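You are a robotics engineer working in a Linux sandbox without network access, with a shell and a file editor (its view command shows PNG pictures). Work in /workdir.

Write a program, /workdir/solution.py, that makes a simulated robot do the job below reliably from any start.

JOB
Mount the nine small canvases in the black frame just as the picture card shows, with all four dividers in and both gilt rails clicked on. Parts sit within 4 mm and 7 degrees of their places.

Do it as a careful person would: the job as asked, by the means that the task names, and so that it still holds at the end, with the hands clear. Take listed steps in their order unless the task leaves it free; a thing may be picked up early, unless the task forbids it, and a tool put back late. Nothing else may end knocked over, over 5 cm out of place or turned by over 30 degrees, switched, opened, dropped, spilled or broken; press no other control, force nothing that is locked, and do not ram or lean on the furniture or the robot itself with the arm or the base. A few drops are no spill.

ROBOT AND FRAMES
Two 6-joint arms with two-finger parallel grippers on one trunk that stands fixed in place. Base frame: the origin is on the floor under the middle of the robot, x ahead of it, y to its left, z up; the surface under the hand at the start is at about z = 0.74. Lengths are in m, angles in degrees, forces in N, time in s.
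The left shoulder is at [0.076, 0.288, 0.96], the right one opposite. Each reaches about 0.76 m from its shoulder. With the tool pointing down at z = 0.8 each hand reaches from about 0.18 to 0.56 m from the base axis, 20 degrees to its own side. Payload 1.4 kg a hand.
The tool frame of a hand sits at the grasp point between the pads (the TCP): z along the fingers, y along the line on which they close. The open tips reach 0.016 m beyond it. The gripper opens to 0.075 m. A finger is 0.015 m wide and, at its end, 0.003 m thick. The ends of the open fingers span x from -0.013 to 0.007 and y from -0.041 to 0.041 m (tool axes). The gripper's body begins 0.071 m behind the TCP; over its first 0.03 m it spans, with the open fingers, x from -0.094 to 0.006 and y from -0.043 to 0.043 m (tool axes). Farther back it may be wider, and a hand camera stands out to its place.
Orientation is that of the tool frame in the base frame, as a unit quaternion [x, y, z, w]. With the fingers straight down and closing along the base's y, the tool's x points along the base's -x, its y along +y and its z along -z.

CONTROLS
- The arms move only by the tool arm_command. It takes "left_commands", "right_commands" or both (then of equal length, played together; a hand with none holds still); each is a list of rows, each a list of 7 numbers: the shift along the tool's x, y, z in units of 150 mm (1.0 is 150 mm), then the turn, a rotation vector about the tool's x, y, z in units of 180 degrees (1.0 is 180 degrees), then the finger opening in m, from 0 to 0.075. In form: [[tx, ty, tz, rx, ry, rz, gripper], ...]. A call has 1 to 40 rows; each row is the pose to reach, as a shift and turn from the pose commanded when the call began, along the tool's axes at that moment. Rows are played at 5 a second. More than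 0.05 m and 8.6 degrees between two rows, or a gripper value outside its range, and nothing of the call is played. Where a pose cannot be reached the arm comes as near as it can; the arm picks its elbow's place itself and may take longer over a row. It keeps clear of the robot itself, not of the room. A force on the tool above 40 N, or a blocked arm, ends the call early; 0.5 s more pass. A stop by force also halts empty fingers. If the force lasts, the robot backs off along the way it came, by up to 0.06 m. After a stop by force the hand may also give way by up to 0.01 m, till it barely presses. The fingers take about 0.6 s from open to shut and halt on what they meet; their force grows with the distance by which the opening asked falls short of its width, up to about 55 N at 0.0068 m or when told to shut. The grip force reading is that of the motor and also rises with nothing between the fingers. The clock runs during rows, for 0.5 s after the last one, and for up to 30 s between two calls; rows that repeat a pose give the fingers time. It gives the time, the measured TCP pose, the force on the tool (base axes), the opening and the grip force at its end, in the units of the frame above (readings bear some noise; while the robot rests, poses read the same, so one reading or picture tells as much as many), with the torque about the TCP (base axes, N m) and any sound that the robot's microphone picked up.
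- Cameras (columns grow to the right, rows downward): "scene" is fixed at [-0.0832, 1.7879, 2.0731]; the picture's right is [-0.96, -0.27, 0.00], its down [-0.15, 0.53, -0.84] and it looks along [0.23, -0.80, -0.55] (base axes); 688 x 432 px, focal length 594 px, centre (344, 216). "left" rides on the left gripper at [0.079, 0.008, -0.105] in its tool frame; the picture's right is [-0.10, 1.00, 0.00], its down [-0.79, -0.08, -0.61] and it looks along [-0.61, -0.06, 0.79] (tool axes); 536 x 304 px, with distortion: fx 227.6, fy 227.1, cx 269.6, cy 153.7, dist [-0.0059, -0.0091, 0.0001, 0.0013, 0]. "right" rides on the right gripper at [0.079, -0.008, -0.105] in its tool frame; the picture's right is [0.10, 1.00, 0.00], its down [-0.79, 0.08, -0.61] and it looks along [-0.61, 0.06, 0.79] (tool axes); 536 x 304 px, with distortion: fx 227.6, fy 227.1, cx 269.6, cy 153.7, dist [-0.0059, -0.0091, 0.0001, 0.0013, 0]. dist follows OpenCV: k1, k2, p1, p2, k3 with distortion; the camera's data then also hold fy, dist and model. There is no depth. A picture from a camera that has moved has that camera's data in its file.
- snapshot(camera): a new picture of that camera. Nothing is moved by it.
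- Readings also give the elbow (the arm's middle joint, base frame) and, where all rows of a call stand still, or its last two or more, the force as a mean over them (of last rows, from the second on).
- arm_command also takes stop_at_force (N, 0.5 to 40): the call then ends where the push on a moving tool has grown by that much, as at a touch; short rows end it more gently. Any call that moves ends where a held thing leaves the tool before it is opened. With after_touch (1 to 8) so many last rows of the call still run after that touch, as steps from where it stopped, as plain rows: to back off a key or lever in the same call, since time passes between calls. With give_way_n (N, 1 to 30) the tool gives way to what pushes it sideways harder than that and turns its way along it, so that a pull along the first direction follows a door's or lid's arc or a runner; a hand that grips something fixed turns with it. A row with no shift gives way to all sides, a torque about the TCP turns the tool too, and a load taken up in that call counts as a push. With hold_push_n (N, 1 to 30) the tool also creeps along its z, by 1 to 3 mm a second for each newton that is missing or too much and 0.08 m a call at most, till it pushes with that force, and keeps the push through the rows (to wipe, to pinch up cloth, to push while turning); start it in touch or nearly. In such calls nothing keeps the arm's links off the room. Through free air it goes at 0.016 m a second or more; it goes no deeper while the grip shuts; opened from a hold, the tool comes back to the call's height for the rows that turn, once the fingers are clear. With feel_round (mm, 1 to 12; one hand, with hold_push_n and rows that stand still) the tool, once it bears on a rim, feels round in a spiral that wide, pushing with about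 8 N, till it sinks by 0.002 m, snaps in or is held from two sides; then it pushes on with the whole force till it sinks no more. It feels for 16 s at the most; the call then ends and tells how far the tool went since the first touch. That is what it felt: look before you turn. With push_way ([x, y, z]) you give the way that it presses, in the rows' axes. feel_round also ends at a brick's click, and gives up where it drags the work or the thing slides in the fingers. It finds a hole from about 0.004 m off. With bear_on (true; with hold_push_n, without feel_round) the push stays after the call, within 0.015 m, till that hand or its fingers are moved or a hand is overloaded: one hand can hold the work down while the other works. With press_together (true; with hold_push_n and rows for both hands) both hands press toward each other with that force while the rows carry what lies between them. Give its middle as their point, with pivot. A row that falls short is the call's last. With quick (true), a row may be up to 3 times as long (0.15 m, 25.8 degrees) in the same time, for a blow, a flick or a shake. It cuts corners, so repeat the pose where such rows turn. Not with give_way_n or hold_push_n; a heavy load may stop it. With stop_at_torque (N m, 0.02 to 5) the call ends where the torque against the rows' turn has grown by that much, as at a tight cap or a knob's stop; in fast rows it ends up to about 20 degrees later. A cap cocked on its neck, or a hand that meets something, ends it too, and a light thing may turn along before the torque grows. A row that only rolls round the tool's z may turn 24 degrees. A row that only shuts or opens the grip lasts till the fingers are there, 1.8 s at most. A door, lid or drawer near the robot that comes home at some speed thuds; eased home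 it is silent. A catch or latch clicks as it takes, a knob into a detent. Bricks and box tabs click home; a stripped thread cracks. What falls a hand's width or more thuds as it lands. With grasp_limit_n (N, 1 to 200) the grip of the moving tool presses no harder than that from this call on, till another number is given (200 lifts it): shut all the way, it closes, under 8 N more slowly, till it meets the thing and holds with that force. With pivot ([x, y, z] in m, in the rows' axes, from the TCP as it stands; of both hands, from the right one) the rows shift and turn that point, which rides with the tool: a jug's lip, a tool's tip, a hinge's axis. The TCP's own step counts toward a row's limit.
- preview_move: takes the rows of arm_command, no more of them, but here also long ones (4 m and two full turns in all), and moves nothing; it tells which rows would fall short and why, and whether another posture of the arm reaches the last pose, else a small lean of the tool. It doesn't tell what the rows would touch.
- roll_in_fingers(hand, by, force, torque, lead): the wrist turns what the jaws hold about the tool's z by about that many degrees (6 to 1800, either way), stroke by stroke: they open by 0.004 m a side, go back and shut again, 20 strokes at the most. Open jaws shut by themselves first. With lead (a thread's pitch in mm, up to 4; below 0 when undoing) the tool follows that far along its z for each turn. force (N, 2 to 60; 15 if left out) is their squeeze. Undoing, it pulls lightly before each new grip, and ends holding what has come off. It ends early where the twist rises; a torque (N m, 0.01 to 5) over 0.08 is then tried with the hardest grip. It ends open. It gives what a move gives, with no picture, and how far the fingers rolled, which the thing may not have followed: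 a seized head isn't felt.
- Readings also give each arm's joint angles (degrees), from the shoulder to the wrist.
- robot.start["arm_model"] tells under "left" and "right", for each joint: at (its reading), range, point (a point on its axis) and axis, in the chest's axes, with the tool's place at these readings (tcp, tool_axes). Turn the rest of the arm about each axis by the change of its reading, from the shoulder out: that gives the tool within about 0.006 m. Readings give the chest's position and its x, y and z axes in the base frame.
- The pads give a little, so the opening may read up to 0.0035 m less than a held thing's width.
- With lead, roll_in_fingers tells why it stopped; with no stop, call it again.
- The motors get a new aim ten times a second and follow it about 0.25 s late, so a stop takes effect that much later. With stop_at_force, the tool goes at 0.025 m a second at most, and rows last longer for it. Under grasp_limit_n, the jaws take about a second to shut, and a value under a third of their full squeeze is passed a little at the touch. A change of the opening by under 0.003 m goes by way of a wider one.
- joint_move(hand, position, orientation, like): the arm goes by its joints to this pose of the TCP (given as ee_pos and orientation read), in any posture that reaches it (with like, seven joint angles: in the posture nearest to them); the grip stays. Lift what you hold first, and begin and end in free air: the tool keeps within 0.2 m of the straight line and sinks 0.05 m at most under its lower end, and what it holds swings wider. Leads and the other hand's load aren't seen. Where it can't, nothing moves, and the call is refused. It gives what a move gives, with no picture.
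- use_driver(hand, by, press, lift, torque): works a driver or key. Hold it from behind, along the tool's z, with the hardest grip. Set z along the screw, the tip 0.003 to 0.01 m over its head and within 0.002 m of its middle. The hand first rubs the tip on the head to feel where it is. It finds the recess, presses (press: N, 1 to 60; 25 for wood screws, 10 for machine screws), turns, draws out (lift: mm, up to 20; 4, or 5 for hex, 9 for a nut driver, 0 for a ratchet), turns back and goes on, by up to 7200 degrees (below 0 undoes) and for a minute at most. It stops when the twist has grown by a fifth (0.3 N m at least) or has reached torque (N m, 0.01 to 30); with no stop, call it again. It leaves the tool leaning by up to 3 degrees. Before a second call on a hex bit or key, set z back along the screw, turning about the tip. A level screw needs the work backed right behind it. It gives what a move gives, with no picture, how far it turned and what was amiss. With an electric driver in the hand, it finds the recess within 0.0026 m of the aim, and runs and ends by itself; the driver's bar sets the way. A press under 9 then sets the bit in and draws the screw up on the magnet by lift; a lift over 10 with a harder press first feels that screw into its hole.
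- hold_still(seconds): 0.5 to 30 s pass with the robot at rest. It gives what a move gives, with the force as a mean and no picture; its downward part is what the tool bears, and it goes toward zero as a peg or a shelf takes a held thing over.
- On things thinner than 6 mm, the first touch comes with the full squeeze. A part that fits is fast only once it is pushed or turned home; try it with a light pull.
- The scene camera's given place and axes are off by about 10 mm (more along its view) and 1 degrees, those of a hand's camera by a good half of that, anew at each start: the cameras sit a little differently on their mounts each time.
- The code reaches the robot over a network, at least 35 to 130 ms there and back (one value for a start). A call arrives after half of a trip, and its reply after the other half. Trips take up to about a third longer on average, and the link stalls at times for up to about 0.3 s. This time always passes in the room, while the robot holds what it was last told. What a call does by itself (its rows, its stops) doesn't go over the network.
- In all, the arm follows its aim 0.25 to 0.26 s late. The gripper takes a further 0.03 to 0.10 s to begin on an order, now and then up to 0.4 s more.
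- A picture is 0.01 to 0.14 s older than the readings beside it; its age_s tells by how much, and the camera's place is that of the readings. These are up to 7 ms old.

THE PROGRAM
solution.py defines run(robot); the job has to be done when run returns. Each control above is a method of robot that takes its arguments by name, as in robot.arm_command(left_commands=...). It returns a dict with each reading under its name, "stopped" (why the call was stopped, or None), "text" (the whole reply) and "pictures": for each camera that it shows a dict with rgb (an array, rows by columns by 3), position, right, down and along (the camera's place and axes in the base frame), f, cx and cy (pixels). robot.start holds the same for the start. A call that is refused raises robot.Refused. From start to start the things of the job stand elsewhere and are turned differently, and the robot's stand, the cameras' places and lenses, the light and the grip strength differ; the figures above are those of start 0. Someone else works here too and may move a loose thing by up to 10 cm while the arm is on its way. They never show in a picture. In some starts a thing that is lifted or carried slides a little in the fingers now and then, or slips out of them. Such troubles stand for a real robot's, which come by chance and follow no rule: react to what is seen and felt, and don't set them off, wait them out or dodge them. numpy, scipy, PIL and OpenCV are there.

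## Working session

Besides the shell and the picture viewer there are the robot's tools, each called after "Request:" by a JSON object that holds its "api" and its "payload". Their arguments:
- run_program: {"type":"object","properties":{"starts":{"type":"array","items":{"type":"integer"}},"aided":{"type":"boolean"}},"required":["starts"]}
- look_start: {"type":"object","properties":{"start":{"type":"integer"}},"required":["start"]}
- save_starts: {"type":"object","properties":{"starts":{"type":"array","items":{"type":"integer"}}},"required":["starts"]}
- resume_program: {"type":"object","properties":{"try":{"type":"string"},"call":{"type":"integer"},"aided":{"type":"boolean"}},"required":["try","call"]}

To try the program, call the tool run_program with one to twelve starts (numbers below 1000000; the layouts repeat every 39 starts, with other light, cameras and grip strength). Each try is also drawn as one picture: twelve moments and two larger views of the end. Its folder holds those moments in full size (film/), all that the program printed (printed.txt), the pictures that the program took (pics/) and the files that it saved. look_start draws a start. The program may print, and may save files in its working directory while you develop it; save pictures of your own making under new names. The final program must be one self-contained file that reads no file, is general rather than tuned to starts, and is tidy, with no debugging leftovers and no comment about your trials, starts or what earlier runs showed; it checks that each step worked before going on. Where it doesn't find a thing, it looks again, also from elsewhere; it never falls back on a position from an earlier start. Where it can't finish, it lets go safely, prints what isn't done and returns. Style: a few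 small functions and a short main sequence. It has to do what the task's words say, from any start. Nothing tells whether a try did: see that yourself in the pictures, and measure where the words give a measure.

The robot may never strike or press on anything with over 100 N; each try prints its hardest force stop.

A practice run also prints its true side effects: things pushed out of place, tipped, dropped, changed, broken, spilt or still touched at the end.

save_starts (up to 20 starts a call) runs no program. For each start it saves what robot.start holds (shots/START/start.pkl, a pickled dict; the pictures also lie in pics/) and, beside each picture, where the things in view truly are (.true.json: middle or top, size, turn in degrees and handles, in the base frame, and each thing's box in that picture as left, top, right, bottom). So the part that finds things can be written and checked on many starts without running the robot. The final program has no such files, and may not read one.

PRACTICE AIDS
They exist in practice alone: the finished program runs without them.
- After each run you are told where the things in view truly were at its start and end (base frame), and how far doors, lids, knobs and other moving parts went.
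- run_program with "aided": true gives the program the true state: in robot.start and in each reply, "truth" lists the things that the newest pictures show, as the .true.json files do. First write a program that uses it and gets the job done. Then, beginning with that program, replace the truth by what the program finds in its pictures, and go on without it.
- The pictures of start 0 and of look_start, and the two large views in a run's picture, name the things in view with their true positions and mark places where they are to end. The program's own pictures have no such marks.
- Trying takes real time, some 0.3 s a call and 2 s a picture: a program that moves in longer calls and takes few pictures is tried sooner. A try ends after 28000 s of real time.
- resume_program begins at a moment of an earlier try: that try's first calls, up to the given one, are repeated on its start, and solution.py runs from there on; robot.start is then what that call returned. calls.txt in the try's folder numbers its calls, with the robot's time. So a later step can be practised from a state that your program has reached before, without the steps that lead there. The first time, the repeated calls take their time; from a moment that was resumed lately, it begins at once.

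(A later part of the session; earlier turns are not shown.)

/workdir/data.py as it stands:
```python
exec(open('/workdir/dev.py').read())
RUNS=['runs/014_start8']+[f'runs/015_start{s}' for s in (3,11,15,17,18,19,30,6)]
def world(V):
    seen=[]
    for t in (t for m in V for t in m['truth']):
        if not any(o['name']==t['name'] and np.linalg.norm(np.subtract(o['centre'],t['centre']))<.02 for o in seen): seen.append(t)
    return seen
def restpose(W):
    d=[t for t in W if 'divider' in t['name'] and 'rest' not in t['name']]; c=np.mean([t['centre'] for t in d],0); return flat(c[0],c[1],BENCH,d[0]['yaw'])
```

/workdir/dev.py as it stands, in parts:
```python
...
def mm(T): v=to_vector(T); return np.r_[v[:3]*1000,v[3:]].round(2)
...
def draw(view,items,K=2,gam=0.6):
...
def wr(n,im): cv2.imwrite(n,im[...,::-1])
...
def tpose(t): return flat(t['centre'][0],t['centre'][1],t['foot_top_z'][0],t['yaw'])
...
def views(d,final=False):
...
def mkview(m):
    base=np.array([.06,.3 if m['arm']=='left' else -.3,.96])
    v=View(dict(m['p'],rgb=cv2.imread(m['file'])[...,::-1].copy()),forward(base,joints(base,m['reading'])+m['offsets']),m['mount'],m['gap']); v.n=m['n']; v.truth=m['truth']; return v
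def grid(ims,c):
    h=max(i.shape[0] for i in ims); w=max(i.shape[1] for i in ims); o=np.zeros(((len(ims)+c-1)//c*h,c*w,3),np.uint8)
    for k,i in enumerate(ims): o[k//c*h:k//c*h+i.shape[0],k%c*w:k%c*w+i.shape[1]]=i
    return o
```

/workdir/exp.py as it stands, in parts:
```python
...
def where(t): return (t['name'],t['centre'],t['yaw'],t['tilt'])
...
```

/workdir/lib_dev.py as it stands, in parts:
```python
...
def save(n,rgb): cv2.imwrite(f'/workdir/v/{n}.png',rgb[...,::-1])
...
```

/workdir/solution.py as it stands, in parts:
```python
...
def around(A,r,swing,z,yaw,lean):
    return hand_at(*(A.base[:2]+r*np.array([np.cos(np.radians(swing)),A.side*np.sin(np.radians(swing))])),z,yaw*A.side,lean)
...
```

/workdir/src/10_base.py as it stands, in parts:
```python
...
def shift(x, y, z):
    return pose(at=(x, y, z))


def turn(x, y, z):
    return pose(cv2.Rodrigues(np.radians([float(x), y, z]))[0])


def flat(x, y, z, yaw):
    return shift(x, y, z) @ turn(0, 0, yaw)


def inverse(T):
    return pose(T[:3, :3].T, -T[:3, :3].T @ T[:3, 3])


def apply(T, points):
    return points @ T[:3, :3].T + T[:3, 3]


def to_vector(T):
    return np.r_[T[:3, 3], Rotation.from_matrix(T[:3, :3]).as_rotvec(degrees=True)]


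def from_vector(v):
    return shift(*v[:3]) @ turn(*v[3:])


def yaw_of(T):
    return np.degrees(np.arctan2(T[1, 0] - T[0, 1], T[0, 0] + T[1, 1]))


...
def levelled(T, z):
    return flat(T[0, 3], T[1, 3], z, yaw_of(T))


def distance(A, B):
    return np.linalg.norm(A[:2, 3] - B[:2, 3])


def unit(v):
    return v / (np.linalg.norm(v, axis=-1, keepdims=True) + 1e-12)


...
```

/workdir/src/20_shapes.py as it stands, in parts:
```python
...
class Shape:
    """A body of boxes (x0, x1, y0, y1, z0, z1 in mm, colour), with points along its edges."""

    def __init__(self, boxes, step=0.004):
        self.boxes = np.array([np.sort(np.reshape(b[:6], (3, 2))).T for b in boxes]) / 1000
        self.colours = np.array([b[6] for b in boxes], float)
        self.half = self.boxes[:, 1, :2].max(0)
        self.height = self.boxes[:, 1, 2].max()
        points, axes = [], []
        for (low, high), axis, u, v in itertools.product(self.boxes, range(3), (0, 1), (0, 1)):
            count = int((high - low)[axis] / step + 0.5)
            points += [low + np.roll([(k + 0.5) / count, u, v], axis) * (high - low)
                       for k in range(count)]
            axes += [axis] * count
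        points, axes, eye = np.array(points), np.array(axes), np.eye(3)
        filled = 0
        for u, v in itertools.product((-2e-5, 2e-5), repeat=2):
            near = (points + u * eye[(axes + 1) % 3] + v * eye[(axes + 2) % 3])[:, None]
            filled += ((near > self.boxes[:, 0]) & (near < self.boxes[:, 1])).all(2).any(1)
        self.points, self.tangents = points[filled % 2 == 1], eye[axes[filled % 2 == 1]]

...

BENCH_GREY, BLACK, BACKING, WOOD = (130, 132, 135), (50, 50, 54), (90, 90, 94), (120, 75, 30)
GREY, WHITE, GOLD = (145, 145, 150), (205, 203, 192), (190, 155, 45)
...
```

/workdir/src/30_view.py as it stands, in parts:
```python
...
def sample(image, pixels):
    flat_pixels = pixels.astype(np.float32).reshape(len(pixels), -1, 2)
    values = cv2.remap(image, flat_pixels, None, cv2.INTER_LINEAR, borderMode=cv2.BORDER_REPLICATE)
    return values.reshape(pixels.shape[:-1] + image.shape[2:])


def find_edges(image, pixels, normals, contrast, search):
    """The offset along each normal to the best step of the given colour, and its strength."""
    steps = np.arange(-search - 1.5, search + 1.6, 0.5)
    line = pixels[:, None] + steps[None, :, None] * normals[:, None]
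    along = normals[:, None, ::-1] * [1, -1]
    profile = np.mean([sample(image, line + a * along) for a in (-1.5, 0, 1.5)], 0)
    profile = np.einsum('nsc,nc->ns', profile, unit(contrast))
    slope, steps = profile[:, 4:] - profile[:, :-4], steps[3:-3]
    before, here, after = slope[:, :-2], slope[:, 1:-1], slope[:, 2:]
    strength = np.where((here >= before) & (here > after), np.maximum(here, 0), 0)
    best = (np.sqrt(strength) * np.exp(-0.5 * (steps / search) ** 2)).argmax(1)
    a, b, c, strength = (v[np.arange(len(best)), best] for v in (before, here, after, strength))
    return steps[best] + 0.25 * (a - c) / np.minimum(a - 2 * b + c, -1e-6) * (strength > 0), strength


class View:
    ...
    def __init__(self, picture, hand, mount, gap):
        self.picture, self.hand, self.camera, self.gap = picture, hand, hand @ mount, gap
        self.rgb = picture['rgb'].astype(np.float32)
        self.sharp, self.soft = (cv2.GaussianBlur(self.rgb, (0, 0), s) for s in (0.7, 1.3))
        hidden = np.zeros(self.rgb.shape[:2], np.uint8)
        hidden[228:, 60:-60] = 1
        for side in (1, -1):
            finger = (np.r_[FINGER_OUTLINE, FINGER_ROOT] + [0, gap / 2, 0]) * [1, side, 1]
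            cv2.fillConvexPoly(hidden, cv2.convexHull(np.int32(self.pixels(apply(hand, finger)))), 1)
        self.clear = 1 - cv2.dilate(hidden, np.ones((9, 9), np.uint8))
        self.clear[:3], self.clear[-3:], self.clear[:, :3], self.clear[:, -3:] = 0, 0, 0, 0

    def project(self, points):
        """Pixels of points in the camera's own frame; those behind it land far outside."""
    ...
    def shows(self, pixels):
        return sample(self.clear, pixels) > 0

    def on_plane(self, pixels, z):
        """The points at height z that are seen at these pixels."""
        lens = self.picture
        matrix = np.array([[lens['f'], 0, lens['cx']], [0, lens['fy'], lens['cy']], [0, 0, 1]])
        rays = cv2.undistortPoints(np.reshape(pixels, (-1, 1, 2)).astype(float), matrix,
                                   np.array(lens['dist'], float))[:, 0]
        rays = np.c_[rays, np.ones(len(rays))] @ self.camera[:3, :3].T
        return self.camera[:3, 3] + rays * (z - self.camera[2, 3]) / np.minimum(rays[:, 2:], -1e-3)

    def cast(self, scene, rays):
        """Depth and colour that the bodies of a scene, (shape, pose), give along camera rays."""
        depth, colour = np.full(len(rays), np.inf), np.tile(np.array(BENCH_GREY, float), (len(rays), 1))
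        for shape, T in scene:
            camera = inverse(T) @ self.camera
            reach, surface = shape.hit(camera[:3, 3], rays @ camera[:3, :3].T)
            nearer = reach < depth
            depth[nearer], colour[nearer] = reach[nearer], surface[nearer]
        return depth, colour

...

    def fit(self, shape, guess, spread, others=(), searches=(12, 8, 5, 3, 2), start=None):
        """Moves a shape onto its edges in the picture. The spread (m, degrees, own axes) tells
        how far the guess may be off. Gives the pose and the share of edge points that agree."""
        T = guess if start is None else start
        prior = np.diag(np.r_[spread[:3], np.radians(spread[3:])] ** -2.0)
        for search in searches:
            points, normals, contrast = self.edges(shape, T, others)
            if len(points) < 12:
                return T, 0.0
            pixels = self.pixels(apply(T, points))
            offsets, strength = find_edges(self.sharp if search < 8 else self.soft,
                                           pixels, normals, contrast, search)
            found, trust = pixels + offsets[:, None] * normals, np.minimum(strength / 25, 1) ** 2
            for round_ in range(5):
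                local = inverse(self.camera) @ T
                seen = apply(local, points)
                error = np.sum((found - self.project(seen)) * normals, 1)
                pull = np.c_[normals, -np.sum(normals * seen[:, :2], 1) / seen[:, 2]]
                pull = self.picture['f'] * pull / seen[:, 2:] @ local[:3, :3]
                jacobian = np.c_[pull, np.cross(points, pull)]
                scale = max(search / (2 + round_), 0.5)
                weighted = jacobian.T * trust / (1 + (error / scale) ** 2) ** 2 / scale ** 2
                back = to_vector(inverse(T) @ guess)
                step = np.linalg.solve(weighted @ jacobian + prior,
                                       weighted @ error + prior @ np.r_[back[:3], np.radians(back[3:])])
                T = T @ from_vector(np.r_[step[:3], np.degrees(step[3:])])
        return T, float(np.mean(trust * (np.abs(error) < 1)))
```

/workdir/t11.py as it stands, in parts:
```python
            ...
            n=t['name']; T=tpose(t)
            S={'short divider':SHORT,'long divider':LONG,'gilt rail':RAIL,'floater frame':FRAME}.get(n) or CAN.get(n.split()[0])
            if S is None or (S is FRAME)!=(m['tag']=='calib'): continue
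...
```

```bash
cd /workdir; python3 - <<'E'
s=open('src/20_shapes.py').read()
s=s.replace('''    def __init__(self, boxes, step=0.004):
        self.boxes''','''    def __init__(self, name, boxes, step=0.002, ground=(130, 132, 135)):
        self.name, self.ground = name, np.array(ground, float)
        self.boxes''')
s=s[:s.index("BENCH_GREY, BLACK")]+'''BLACK, BACKING, SHADE = (50, 50, 54), (90, 90, 94), (85, 85, 85)
GREY, WHITE, GOLD = (145, 145, 150), (205, 203, 192), (190, 155, 45)


def between_notches(end, width):
    return (-end, -33 - width / 2), (-33 + width / 2, 33 - width / 2), (33 + width / 2, end)


def frame_boxes():
    boxes = [(-92.5, 92.5, -92.5, 92.5, 0, 6, BACKING), (-35.3, 35.3, -118.3, -103.8, 16, 16.3, GOLD)]
    for s in (1, -1):
        boxes += [(-122, 122, s * 99.5, s * 122, 0, 16, BLACK),
                  (s * 105.5, s * 122, -99.5, 99.5, 0, 16, BLACK),
                  (-105.5, 105.5, s * 92.5, s * 99.5, 0, 6, BLACK),
                  (s * 92.5, s * 105.5, -92.5, 92.5, 0, 11, BLACK)]
        boxes += [(a, b, s * 92.5, s * 99.5, 6, 16, BLACK) for a, b in between_notches(105.5, 15)]
        boxes += [(s * 92.5, s * 105.5, a, b, 11, 16, BLACK) for a, b in between_notches(92.5, 15)]
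    return boxes


def canvas(name, colour, *strokes):
    """A canvas with its motif: strokes of (colour, width or 0 to fill, x, y, ...) in mm."""
    shape = Shape(name + ' canvas', [(-25, 25, -25, 25, 0, 22, colour)])
    motif = np.full((200, 200, 3), colour, np.uint8)
    for paint, width, *corners in strokes:
        corners = np.int32(4 * np.reshape(corners, (-1, 2)))
        if width:
            cv2.polylines(motif, [np.r_[corners, corners[-1:]]], False, paint, int(4 * width))
        else:
            cv2.fillPoly(motif, [corners], paint)
    shape.motif = cv2.GaussianBlur(cv2.resize(np.float32(motif), (25, 25), interpolation=cv2.INTER_AREA),
                                   (0, 0), 0.6)
    return shape


FRAME = Shape('frame', frame_boxes(), 0.004)
SHORT = Shape('grey divider', [(-6.8, 6.8, -98, 98, 0, 5, GREY)]
              + [(-6.8, 6.8, a, b, 5, 10, GREY) for a, b in between_notches(98, 16.4)], ground=SHADE)
LONG = Shape('white divider', [(-6.9, 6.9, -104, 104, 5, 10, WHITE)]
             + [(-6.9, 6.9, a, b, 0, 5, WHITE) for a, b in between_notches(91.5, 16)], ground=(115,) * 3)
RAIL = Shape('gilt rail', [(-8.7, 8.7, -100, 100, 0, 14, GOLD)])
BARS = (SHORT, LONG, RAIL)

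SNOW, DARK, PURPLE, TEAL = (240, 235, 225), (70, 35, 20), (95, 50, 146), (15, 152, 153)
YELLOW, ORANGE, GREEN, RED = (232, 190, 45), (235, 110, 45), (54, 152, 38), (208, 43, 34)
CANVASES = (
    canvas('moon', PURPLE, (SNOW, 23, 18, 16.5), (PURPLE, 20, 24.5, 13), (SNOW, 4, 40, 9),
           (SNOW, 4, 43.5, 24), (SNOW, 0, 18, 50, 23.5, 43, 29, 50)),
    canvas('cloud', (224, 122, 160), (SNOW, 13, 11, 21, 39, 21), (SNOW, 21, 25, 16.5),
           (YELLOW, 78, 28.5, 82)),
    canvas('bird', (245, 130, 37), (DARK, 2.2, 4, 8.5, 10, 9, 13.5, 14, 17, 9, 23, 8.5),
           (DARK, 2.2, 24, 16, 30, 16.5, 33.5, 21.5, 37, 16.5, 43, 16),
           ((120, 35, 30), 0, 19, 50, 24.5, 44, 30.5, 50)),
    canvas('mountain', (27, 86, 172), (SNOW, 0, 6, 0, 42.5, 0, 34.5, 13, 27, 4.5, 18, 15),
           (TEAL, 15, 0, 50, 50, 50)),
    canvas('sun', YELLOW, (ORANGE, 25, 26.5, 39.5), (ORANGE, 2, 26.5, 7, 26.5, 22),
           (ORANGE, 2, 11, 12, 18, 24.5), (ORANGE, 2, 42, 12, 35, 24.5), (ORANGE, 2, 2, 25, 12, 31),
           (ORANGE, 2, 50, 26, 41, 31), (GREEN, 0, 0, 46, 29, 39, 50, 41.5, 50, 50, 0, 50)),
    canvas('barn', RED, (SNOW, 0, 15, 28, 34, 28, 34, 50, 15, 50), (RED, 1.5, 15, 28, 34, 51),
           (RED, 1.5, 34, 28, 15, 51)),
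    canvas('lake', TEAL, (SNOW, 0, 23.5, 5.5, 23.5, 30, 39, 30),
           (DARK, 0, 10.5, 31.5, 40.5, 31.5, 35, 40.5, 16.5, 40.5)),
    canvas('tree', GREEN, (DARK, 5, 25, 35, 25, 44), ((20, 70, 30), 0, 25, 3.5, 12, 35, 38.5, 35)),
    canvas('field', (126, 78, 41),
           *(((215, 165, 90), 1.8, 25 + 4.8 * k, 0, 25 + 14.2 * k, 50) for k in np.arange(-2.5, 3))))
'''
open('src/20_shapes.py','w').write(s)

s=open('src/30_view.py').read()
s=s.replace('''        self.rgb = picture['rgb'].astype(np.float32)
        self.sharp, self.soft = (cv2.GaussianBlur(self.rgb, (0, 0), s) for s in (0.7, 1.3))
''','''        self.rgb = balanced(picture['rgb'].astype(np.float32))
        self.sharp, self.soft = (cv2.GaussianBlur(self.rgb, (0, 0), s) for s in (0.7, 1.3))
''')
s=s.replace('''def find_edges(''','''def balanced(rgb):
    """The picture without its colour cast."""
    pixels = cv2.blur(rgb, (5, 5))[:220:4, ::4].reshape(-1, 3) + 1
    level = pixels.mean(1)
    grey = (np.ptp(pixels, axis=1) < 0.35 * level) & (level > 40) & (level < 200)
    return rgb / np.median(pixels[grey] / level[grey, None], 0).astype(np.float32) if grey.any() else rgb


def find_edges(''')
s=s.replace("np.tile(np.array(BENCH_GREY, float), (len(rays), 1))","np.tile(scene[0][0].ground, (len(rays), 1))")
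s=s.replace('''    def on_plane(''','''    def flattened(self, image, plane, cells, pitch):
        """The image as it lies on a plane, seen from above, and where that is in view."""
        steps = (np.arange(cells) - (cells - 1) / 2) * pitch
        x, y = np.meshgrid(steps, -steps)
        pixels = self.pixels(apply(plane, np.stack([x, y, 0 * x], -1)))
        return sample(image, pixels), self.shows(pixels)

    def on_plane(''')
s=s[:s.index("    def fit(self")]+'''    def fit(self, shape, guess, spread, others=(), searches=(12, 8, 5, 3, 2)):
        """Moves a shape onto its edges in the picture. The spread (m, degrees, own axes) tells
        how far the guess may be off. Gives the pose and the share of edge points that agree."""
        T, swell = guess, 0.0
        prior = np.diag(np.r_[spread[:3], np.radians(spread[3:]), 0.05 if shape in BARS else 1e-5] ** -2.0)
        for search in searches:
            points, normals, contrast = self.edges(shape, T, others)
            if len(points) < 12:
                return T, 0.0
            pixels = self.pixels(apply(T, points))
            offsets, strength = find_edges(self.sharp if search < 8 else self.soft,
                                           pixels, normals, contrast, search)
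            found, trust = pixels + offsets[:, None] * normals, np.minimum(strength / 25, 1) ** 2
            for round_ in range(5):
                local = inverse(self.camera) @ T
                seen = apply(local, points * [1 + swell, 1, 1])
                error = np.sum((found - self.project(seen)) * normals, 1)
                pull = np.c_[normals, -np.sum(normals * seen[:, :2], 1) / seen[:, 2]]
                pull = self.picture['f'] * pull / seen[:, 2:] @ local[:3, :3]
                jacobian = np.c_[pull, np.cross(points, pull), pull[:, 0] * points[:, 0]]
                scale = max(search / (2 + round_), 0.5)
                weighted = jacobian.T * trust / (1 + (error / scale) ** 2) ** 2 / scale ** 2
                back = to_vector(inverse(T) @ guess)
                step = np.linalg.solve(weighted @ jacobian + prior, weighted @ error
                                       + prior @ np.r_[back[:3], np.radians(back[3:]), -swell])
                T, swell = T @ from_vector(np.r_[step[:3], np.degrees(step[3:6])]), swell + step[6]
        return T, float(np.mean(trust * (np.abs(error) < 1)))

    def slide(self, shape, T, reach, others=()):
        """Slides a bar along itself to where its ends and notches show best; gives how well."""
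        offsets, scores = np.arange(-reach, reach + 1e-6, 0.0007), []
        marks = shape.points[(shape.tangents[:, 0] == 1) & (np.abs(shape.points[:, 0]) < 0.0045)
                             & (shape.points[:, 2] > 0.004)]
        scene, back = [(shape, T), *others], inverse(self.camera)
        for line in marks.reshape(-1, np.sum((marks[:, 1:] == marks[0, 1:]).all(1)), 3):
            middle = apply(back @ T, line.mean(0))
            along = (back @ T)[:3, 1] * 0.0004
            depth, colour = self.cast(scene, np.array([middle, middle - along, middle + along]))
            if depth[0] < 0.997 or np.linalg.norm(colour[2] - colour[1]) < 20:
                continue
            pixels = self.pixels(apply(T, line + offsets[:, None, None] * [0, 1, 0]))
            across = unit(pixels[-1] - pixels[0])
            before, after = (sample(self.sharp, pixels + s * across) for s in (-1, 1))
            step = (after - before) @ unit(colour[2] - colour[1]) / ((after + before).mean(2) + 40)
            scores.append(np.where(self.shows(pixels).all(1), np.tanh(np.median(step, 1) / 0.2), 0.15))
        total = np.mean(scores or [0 * offsets], 0)
        best = np.argmax(total - 0.05 * (offsets / reach) ** 2)
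        return T @ shift(0, offsets[best], 0), total[best]
'''
open('src/30_view.py','w').write(s)
E
cat > src/35_find.py <<'E'


# ---------------------------------------------------------------- finding things

def peaks(score, apart, least, most):
    """The highest local maxima as (score, row, column)."""
    rows, columns = np.nonzero((score >= cv2.dilate(score, np.ones(apart, np.uint8))) & (score > least))
    found = []
    for value, row, column in sorted(zip(score[rows, columns], rows, columns), reverse=True):
        if all(abs(row - r) > apart[0] / 2 or abs(column - c) > apart[1] / 2 for _, r, c in found):
            found.append((value, row, column))
            if len(found) == most:
                break
    return found


def on_map(plane, cells, pitch, row, column):
    return plane @ shift((column - (cells - 1) / 2) * pitch, ((cells - 1) / 2 - row) * pitch, 0)


def sweep(view, feature, plane, reach, pitch, yaws, rate, apart):
    """Turns a top view through the yaws and gives the poses that are rated best, best first."""
    cells = int(2 * reach / pitch)
    top, shown = view.flattened(feature, plane, cells, pitch)
    top, found = np.where(shown, top, np.nan).astype(np.float32), []
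    for yaw in yaws:
        matrix = cv2.getRotationMatrix2D(((cells - 1) / 2,) * 2, -float(yaw), 1)
        score = rate(cv2.warpAffine(top, matrix, (cells, cells), borderValue=np.nan))
        found += [(value, on_map(plane @ turn(0, 0, yaw), cells, pitch, row, column))
                  for value, row, column in peaks(score, apart, 0.4, 8)]
    return [T for _, T in sorted(found, key=lambda item: -item[0])]


def find_frame(view, around, slack):
    """The frame's pose and how well it fits; slack is how far the camera's pose may be off."""
    def rate(top):
        total = 0
        for axis, side in itertools.product((0, 1), (1, -1)):
            step = np.roll(top, 2 * side, axis) - np.roll(top, -2 * side, axis)
            step = np.nan_to_num(np.clip(step / 0.5, 0, 1), nan=0.2)
            step = cv2.blur(cv2.dilate(step, np.ones((5, 1) if axis == 0 else (1, 5))),
                            (56, 1) if axis == 0 else (1, 56))
            total = total + np.roll(step, 30 * side, axis) / 4
        return total

    tried, best = [], (None, 0.0)
    for T in sweep(view, np.log(view.soft.max(2) + 15), flat(*around[:2], BENCH + 0.012, 0), 0.4, 0.004,
                   range(0, 90, 4), rate, (15, 15)):
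        if len(tried) < 4 and best[1] < 0.6 and all(distance(T, other) > 0.03 for other in tried):
            tried.append(T)
            spread = slack * np.array([0.03, 0.03, 0.03, 8, 8, 8])
            T, _ = view.fit(FRAME, levelled(T, BENCH), spread, searches=(20, 14, 10, 6, 4))
            for yaw in (0, 90, 180, 270):
                turned, quality = view.fit(FRAME, T @ turn(0, 0, yaw), spread, searches=(4, 3, 2))
                if quality > best[1] and shows_plate(view, turned):
                    best = turned, quality
    return best


def shows_plate(view, frame):
    """Whether the title plate is where this pose of the frame has it."""
    line = np.linspace((-0.03, -0.111, 0.016), (0.03, -0.111, 0.016), 12)
    plate, beside = (view.pixels(apply(frame, line + (x, 0, 0))) for x in (0, 0.07))
    tint = [sample(view.soft, pixels) @ [0.5, 0.5, -1] for pixels in (plate, beside)]
    return np.mean((tint[0] > tint[1] + 15) & view.shows(plate)) > 0.4


def support(view, T):
    """The height that a bar lies at: the dividers' wooden rest shows beside it."""
    line = np.linspace((0, -0.045, 0), (0, 0.045, 0), 12)
    colours = np.array([sample(view.soft, view.pixels(apply(levelled(T, BENCH + 0.004), line + (x, 0, 0))))
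                        for x in (-0.022, 0.022)])
    wood = (colours[..., 0] - colours[..., 2] > 0.2 * colours[..., 0] + 3).mean(1)
    return BENCH + 0.012 * (wood.max() > 0.6)


def fit_bar(view, shape, guess, others=()):
    """Gives a bar's pose and how well its sides and its ends and notches fit."""
    T, _ = view.fit(shape, guess, (0.01, 0.001, 0.0005, 0.3, 0.3, 4), others, (8, 5, 3))
    T, _ = view.slide(shape, T, 0.05, others)
    T, sides = view.fit(shape, T, (0.003, 0.002, 0.002, 0.3, 0.3, 1), others, (3, 2, 2))
    return T, sides, view.slide(shape, T, 0.0014, others)[1]


def find_bars(view, shapes, around, reach):
    """The dividers or the rails near a point, as (shape, pose, quality)."""
    red, green, blue = view.sharp.transpose(2, 0, 1)
    if RAIL in shapes:
        feature, beside = (2 * green - red - blue) / (view.sharp.mean(2) + 30) * 1.5, 10
    else:
        feature, beside = np.log(view.sharp.min(2) + 15), 6

    def rate(top):
        middle = np.minimum(np.roll(top, 1, 1), np.roll(top, -1, 1))
        ridge = middle - np.maximum(np.roll(top, beside, 1), np.roll(top, -beside, 1))
        return cv2.blur(np.nan_to_num(np.clip(ridge / 0.2, 0, 1), nan=0.1), (3, 96))

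    tried, found = [], []
    for T in sweep(view, feature, flat(*around[:2], BENCH + 0.018, 0), reach + 0.1, 0.002,
                   range(0, 180, 3), rate, (61, 11)):
        if len(tried) < 8 and not any((abs(inverse(other) @ T)[:2, 3] < (0.02, 0.15)).all() for other in tried):
            tried.append(T)
            fits = [(shape, *fit_bar(view, shape, sighted(view, T, support(view, T), shape)))
                    for shape in shapes]
            found.append(fits)
    return found


def sighted(view, T, z, shape):
    """The level pose at height z whose top lies on the line of sight to T."""
    eye = view.camera[:3, 3]
    point = eye + (T[:3, 3] - eye) * (z + shape.height - eye[2]) / (T[2, 3] - eye[2])
    return flat(point[0], point[1], z, yaw_of(T))


def match_motif(view, shape, top, slack, scale=1.0):
    """How well a canvas's motif shows on a plane near its origin, and where."""
    cells, pitch = 23 + 2 * slack, 0.002 * scale
    patch, shown = view.flattened(view.sharp, top, cells, pitch)
    motif = shape.motif[1:-1, 1:-1]
    score = (cv2.matchTemplate(patch, motif, cv2.TM_CCOEFF_NORMED)
             - 4 * (1 - cv2.matchTemplate(patch, motif, cv2.TM_CCORR_NORMED)))
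    score -= 3 * (1 - cv2.matchTemplate(np.float32(shown), np.ones((23, 23), np.float32), cv2.TM_CCORR) / 529)
    row, column = np.unravel_index(score.argmax(), score.shape)
    return score[row, column], on_map(top, len(score), pitch, row, column)


def find_canvas(view, shape, around, reach, z=BENCH):
    """The best match for a canvas near a point, as (pose, quality)."""
    plane, cells = flat(*around[:2], z + 0.017, 0), int(2 * reach / 0.005) + 10
    top, shown = view.flattened(view.soft, plane, cells, 0.005)
    tint, wanted = top - top.mean(2, keepdims=True), shape.colours[0] - shape.colours[0].mean()
    alike = (unit(tint) @ unit(wanted) > 0.93) & (np.ptp(top, axis=2) > 0.25 * top.max(2) + 5) & shown
    share = cv2.blur(np.float32(alike), (10, 10)) - 0.5 * cv2.blur(np.float32(alike), (22, 22))
    best = None, 0.0
    for _, row, column in peaks(share, (11, 11), 0.3, 4):
        T = on_map(plane, cells, 0.005, row, column) @ shift(0, 0, 0.005)
        score, T = max((match_motif(view, shape, T @ turn(0, 0, yaw), 9) for yaw in range(0, 360, 8)),
                       key=lambda match: match[0])
        if score > 0.25:
            T, edges = view.fit(shape, T @ shift(0, 0, -0.022), (0.005, 0.005, 0.002, 0.5, 0.5, 8),
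                                searches=(5, 3, 2))
            quality = min(edges + 0.2, match_motif(view, shape, T @ shift(0, 0, 0.022), 1)[0])
            best = max(best, (T, quality), key=lambda match: match[1])
    return best
E
cat > t15.py <<'E'
exec(open('/workdir/data.py').read())
rng=np.random.default_rng(0); t0=time.time(); n=0
for d in RUNS:
    V=views(d); W=world(V); F=tpose([t for t in W if 'frame' in t['name']][0]); out=[]
    for m in V:
        if m['tag']!='first': continue
        for k in range(5):
            mm_=dict(m,offsets=np.r_[0,0,0,rng.normal(0,2.5,3)]*(k>0)); v=mkview(mm_); T,q=find_frame(v,(.45,0),1); n+=1
            out.append('--' if T is None else '%.2f/%d/%d'%(q,distance(T,F)*1000,yaw_of(inverse(F)@T)))
    print(d[-7:],*out)
print((time.time()-t0)/n)
E
python3 t15.py
```

```text
_start8 0.91/7/4 0.91/14/5 0.91/23/2 0.91/34/4 0.91/55/1 0.83/3/2 0.83/17/2 0.83/34/3 0.83/19/0 0.83/20/3
_start3 0.21/422/-93 0.22/418/-92 0.22/407/-90 0.22/433/-88 0.03/415/-109 0.93/23/-1 0.10/500/-66 0.93/6/0 0.93/9/0 0.93/48/-3
start11 0.90/7/-1 0.90/16/-2 0.90/33/0 0.90/48/0 0.90/18/2 0.91/17/-2 0.91/50/-1 0.91/17/-4 0.91/42/0 0.91/25/2
start15 0.95/9/1 0.95/29/3 0.95/22/-1 0.95/42/3 0.95/16/3 0.95/30/0 0.95/70/0 0.95/29/1 0.95/22/4 0.95/37/3
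start17 0.73/7/-2 0.73/32/-4 0.73/29/-3 0.73/31/-1 0.73/16/-2 0.86/24/0 0.86/75/1 0.86/28/1 0.86/8/-4 0.86/23/3
start18 0.86/12/-1 0.86/9/-4 0.86/23/-4 0.86/35/-1 0.86/5/3 0.89/17/1 0.89/33/4 0.89/29/2 0.89/7/-1 0.89/22/1
start19 0.38/17/-3 0.94/14/0 0.94/26/0 0.37/41/-6 0.94/14/-1 0.93/11/0 0.93/1/-1 0.93/28/1 0.93/28/0 0.93/16/3
start30 0.14/235/5 0.14/243/6 0.14/245/3 0.23/295/0 0.18/294/-100 -- 0.25/121/2 -- 0.26/132/0 0.27/144/2
_start6 0.94/16/0 0.94/44/1 0.94/54/0 0.94/21/0 0.94/33/2 0.86/15/0 0.86/26/-1 0.86/28/-1 0.86/14/-1 0.86/38/-2
0.3837074491712782
```

```bash
cd /workdir; python3 - <<'E'
s=open('src/35_find.py').read()
s=s.replace("searches=(20, 14, 10, 6, 4))","searches=(20, 20, 14, 14, 10, 6, 4))")
open('src/35_find.py','w').write(s)
E
cat > t16.py <<'E'
exec(open('/workdir/data.py').read())
t0=time.time(); n=0; rows=[]
NAME={'short divider':SHORT,'long divider':LONG,'gilt rail':RAIL}
for d in RUNS:
    V=views(d,True); W=world(V)
    for m in V:
        if m['arm']!='left' or m['tag'] not in('survey','close'): continue
        v=mkview(m); c=v.on_plane([268,90],BENCH)[0]
        for shapes in((SHORT,LONG),(RAIL,)):
            n+=1
            for fits in find_bars(v,shapes,c,.25):
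                for S,T,q,e in fits:
                    t=min((t for t in W if t['name'] in NAME),key=lambda t:abs((inverse(tpose(t))@T)[0,3])+.1*distance(tpose(t),T)); E=mm(inverse(tpose(t))@T)
                    kind=0 if abs(E[0])>18 or abs(E[1])>120 else 1 if NAME[t['name']] is not S else 2 if abs(E[1])>18 else 3
                    line=v.pixels(apply(T,np.linspace((0,-.09,S.height),(0,.09,S.height),30))); col=sample(v.sharp,line)[v.shows(line)]
                    top,sh=v.flattened(v.soft,T,30,.01); g=top[sh&(np.ptp(top,axis=2)<.2*top.max(2))].mean(1)
                    br=np.percentile(col.mean(1),30)/np.percentile(g,50) if len(col) and len(g) else 0
                    rows.append((BARS.index(S),kind,q,e,br,E[2],len(col)/30,int(d.split('start')[1]),m['n'],E[1],(np.median(np.ptp(col,axis=1)/col.max(1)) if len(col) else 0)))
print((time.time()-t0)/n); R=np.array(rows); np.save('bars.npy',R)
ims=[]
for b in range(3):
  for ax,sc in((2,1),(4,2.5)):
    im=np.full((400,400,3),255,np.uint8); im[::40]=220; im[:,::40]=220
    for r in R[R[:,0]==b]: cv2.circle(im,(int(r[ax]/sc*400),int(400-r[3]*400)),4 if r[6]>.9 else 2,[(0,0,0),(255,0,0),(0,0,255),(0,170,0)][int(r[1])],1)
    ims.append(im)
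wr('v/a.png',grid(ims[::2]+ims[1::2],3))
E
python3 t16.py
```

```text
0.27560510679527567
```

View /workdir/v/a.png

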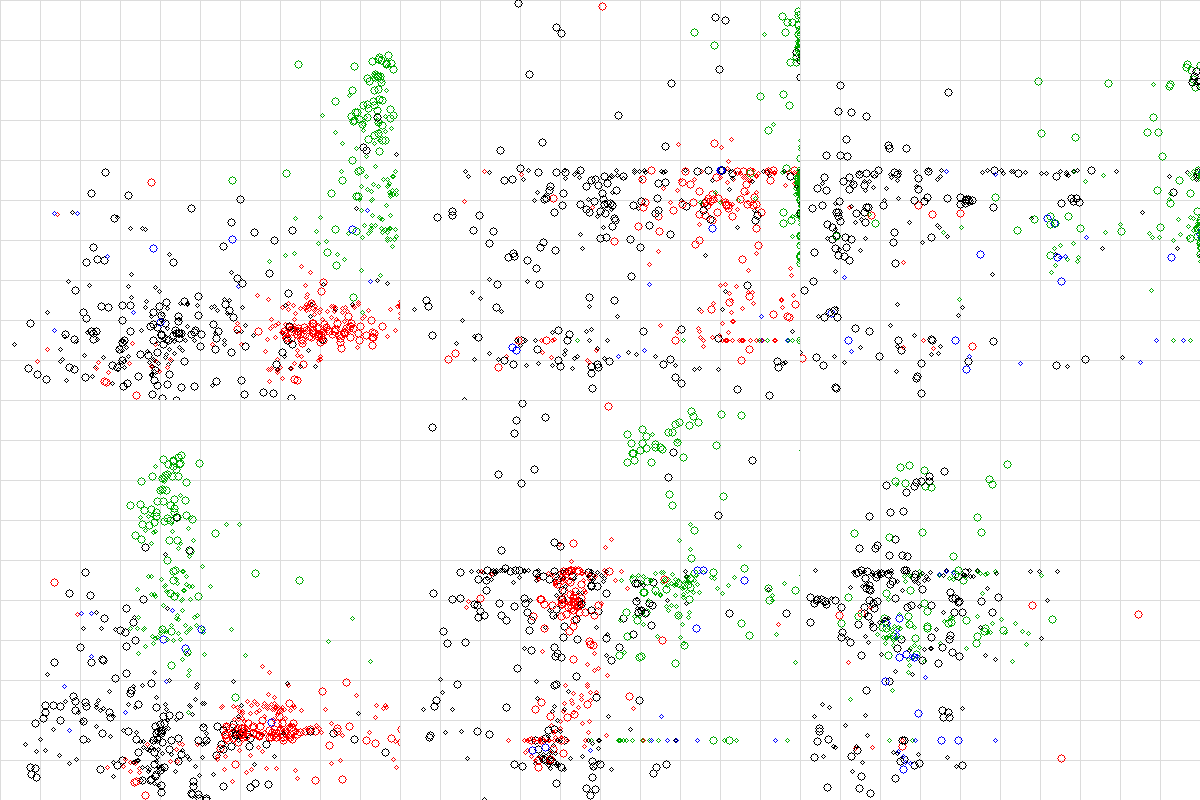

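```bash
cd /workdir; python3 - <<'E'
s=open('src/30_view.py').read()
s=s.replace("def slide(self, shape, T, reach, others=()):","def slide(self, shape, T, reach, play, others=()):")
s=s.replace("""        total = np.mean(scores or [0 * offsets], 0)
""","""        scores = np.array(scores or [0 * offsets])
        total = (cv2.dilate(scores, np.ones((1, 2 * int(play / 0.0007) + 1))) * 0.9 + scores * 0.1).mean(0)
""")
open('src/30_view.py','w').write(s)
s=open('src/35_find.py').read()
s=s.replace("""    T, _ = view.slide(shape, T, 0.05, others)
    T, sides = view.fit(shape, T, (0.003, 0.002, 0.002, 0.3, 0.3, 1), others, (3, 2, 2))
    return T, sides, view.slide(shape, T, 0.0014, others)[1]""","""    T, _ = view.slide(shape, T, 0.06, 0.0015 if shape is SHORT else 0.0035, others)
    T, sides = view.fit(shape, T, (0.003, 0.003, 0.002, 0.3, 0.3, 1), others, (4, 3, 2))
    return T, sides, view.slide(shape, T, 0.003, 0.0015, others)[1]""")
open('src/35_find.py','w').write(s)
s=open('t16.py').read()
s=s.replace("abs(E[0])>18","abs(E[0])>21").replace("abs(E[1])>18","abs(E[1])>25")
s=s.replace("                    rows.append","""                    if kind!=3 and q>(.7,.85,.5)[BARS.index(S)] and e>(.35,.45,.4)[BARS.index(S)] and (S is not LONG or br>1.2): FP.append(cv2.putText(draw(v,[(S,T)],1,.8),'%s %d %s q%.2f e%.2f b%.2f'%(d[-2:],m['n'],S.name,q,e,br),(5,295),0,.6,(255,255,0),2))
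                    rows.append""").replace("rows=[]","rows=[]; FP=[]")
s+="print(len(FP)); wr('v/b.png',cv2.resize(grid(FP[::max(1,len(FP)//20)][:20],4),None,fx=.75,fy=.75,interpolation=cv2.INTER_AREA))\n"
open('t16.py','w').write(s)
E
python3 t16.py
```

```text
0.23227023747232226
44
```

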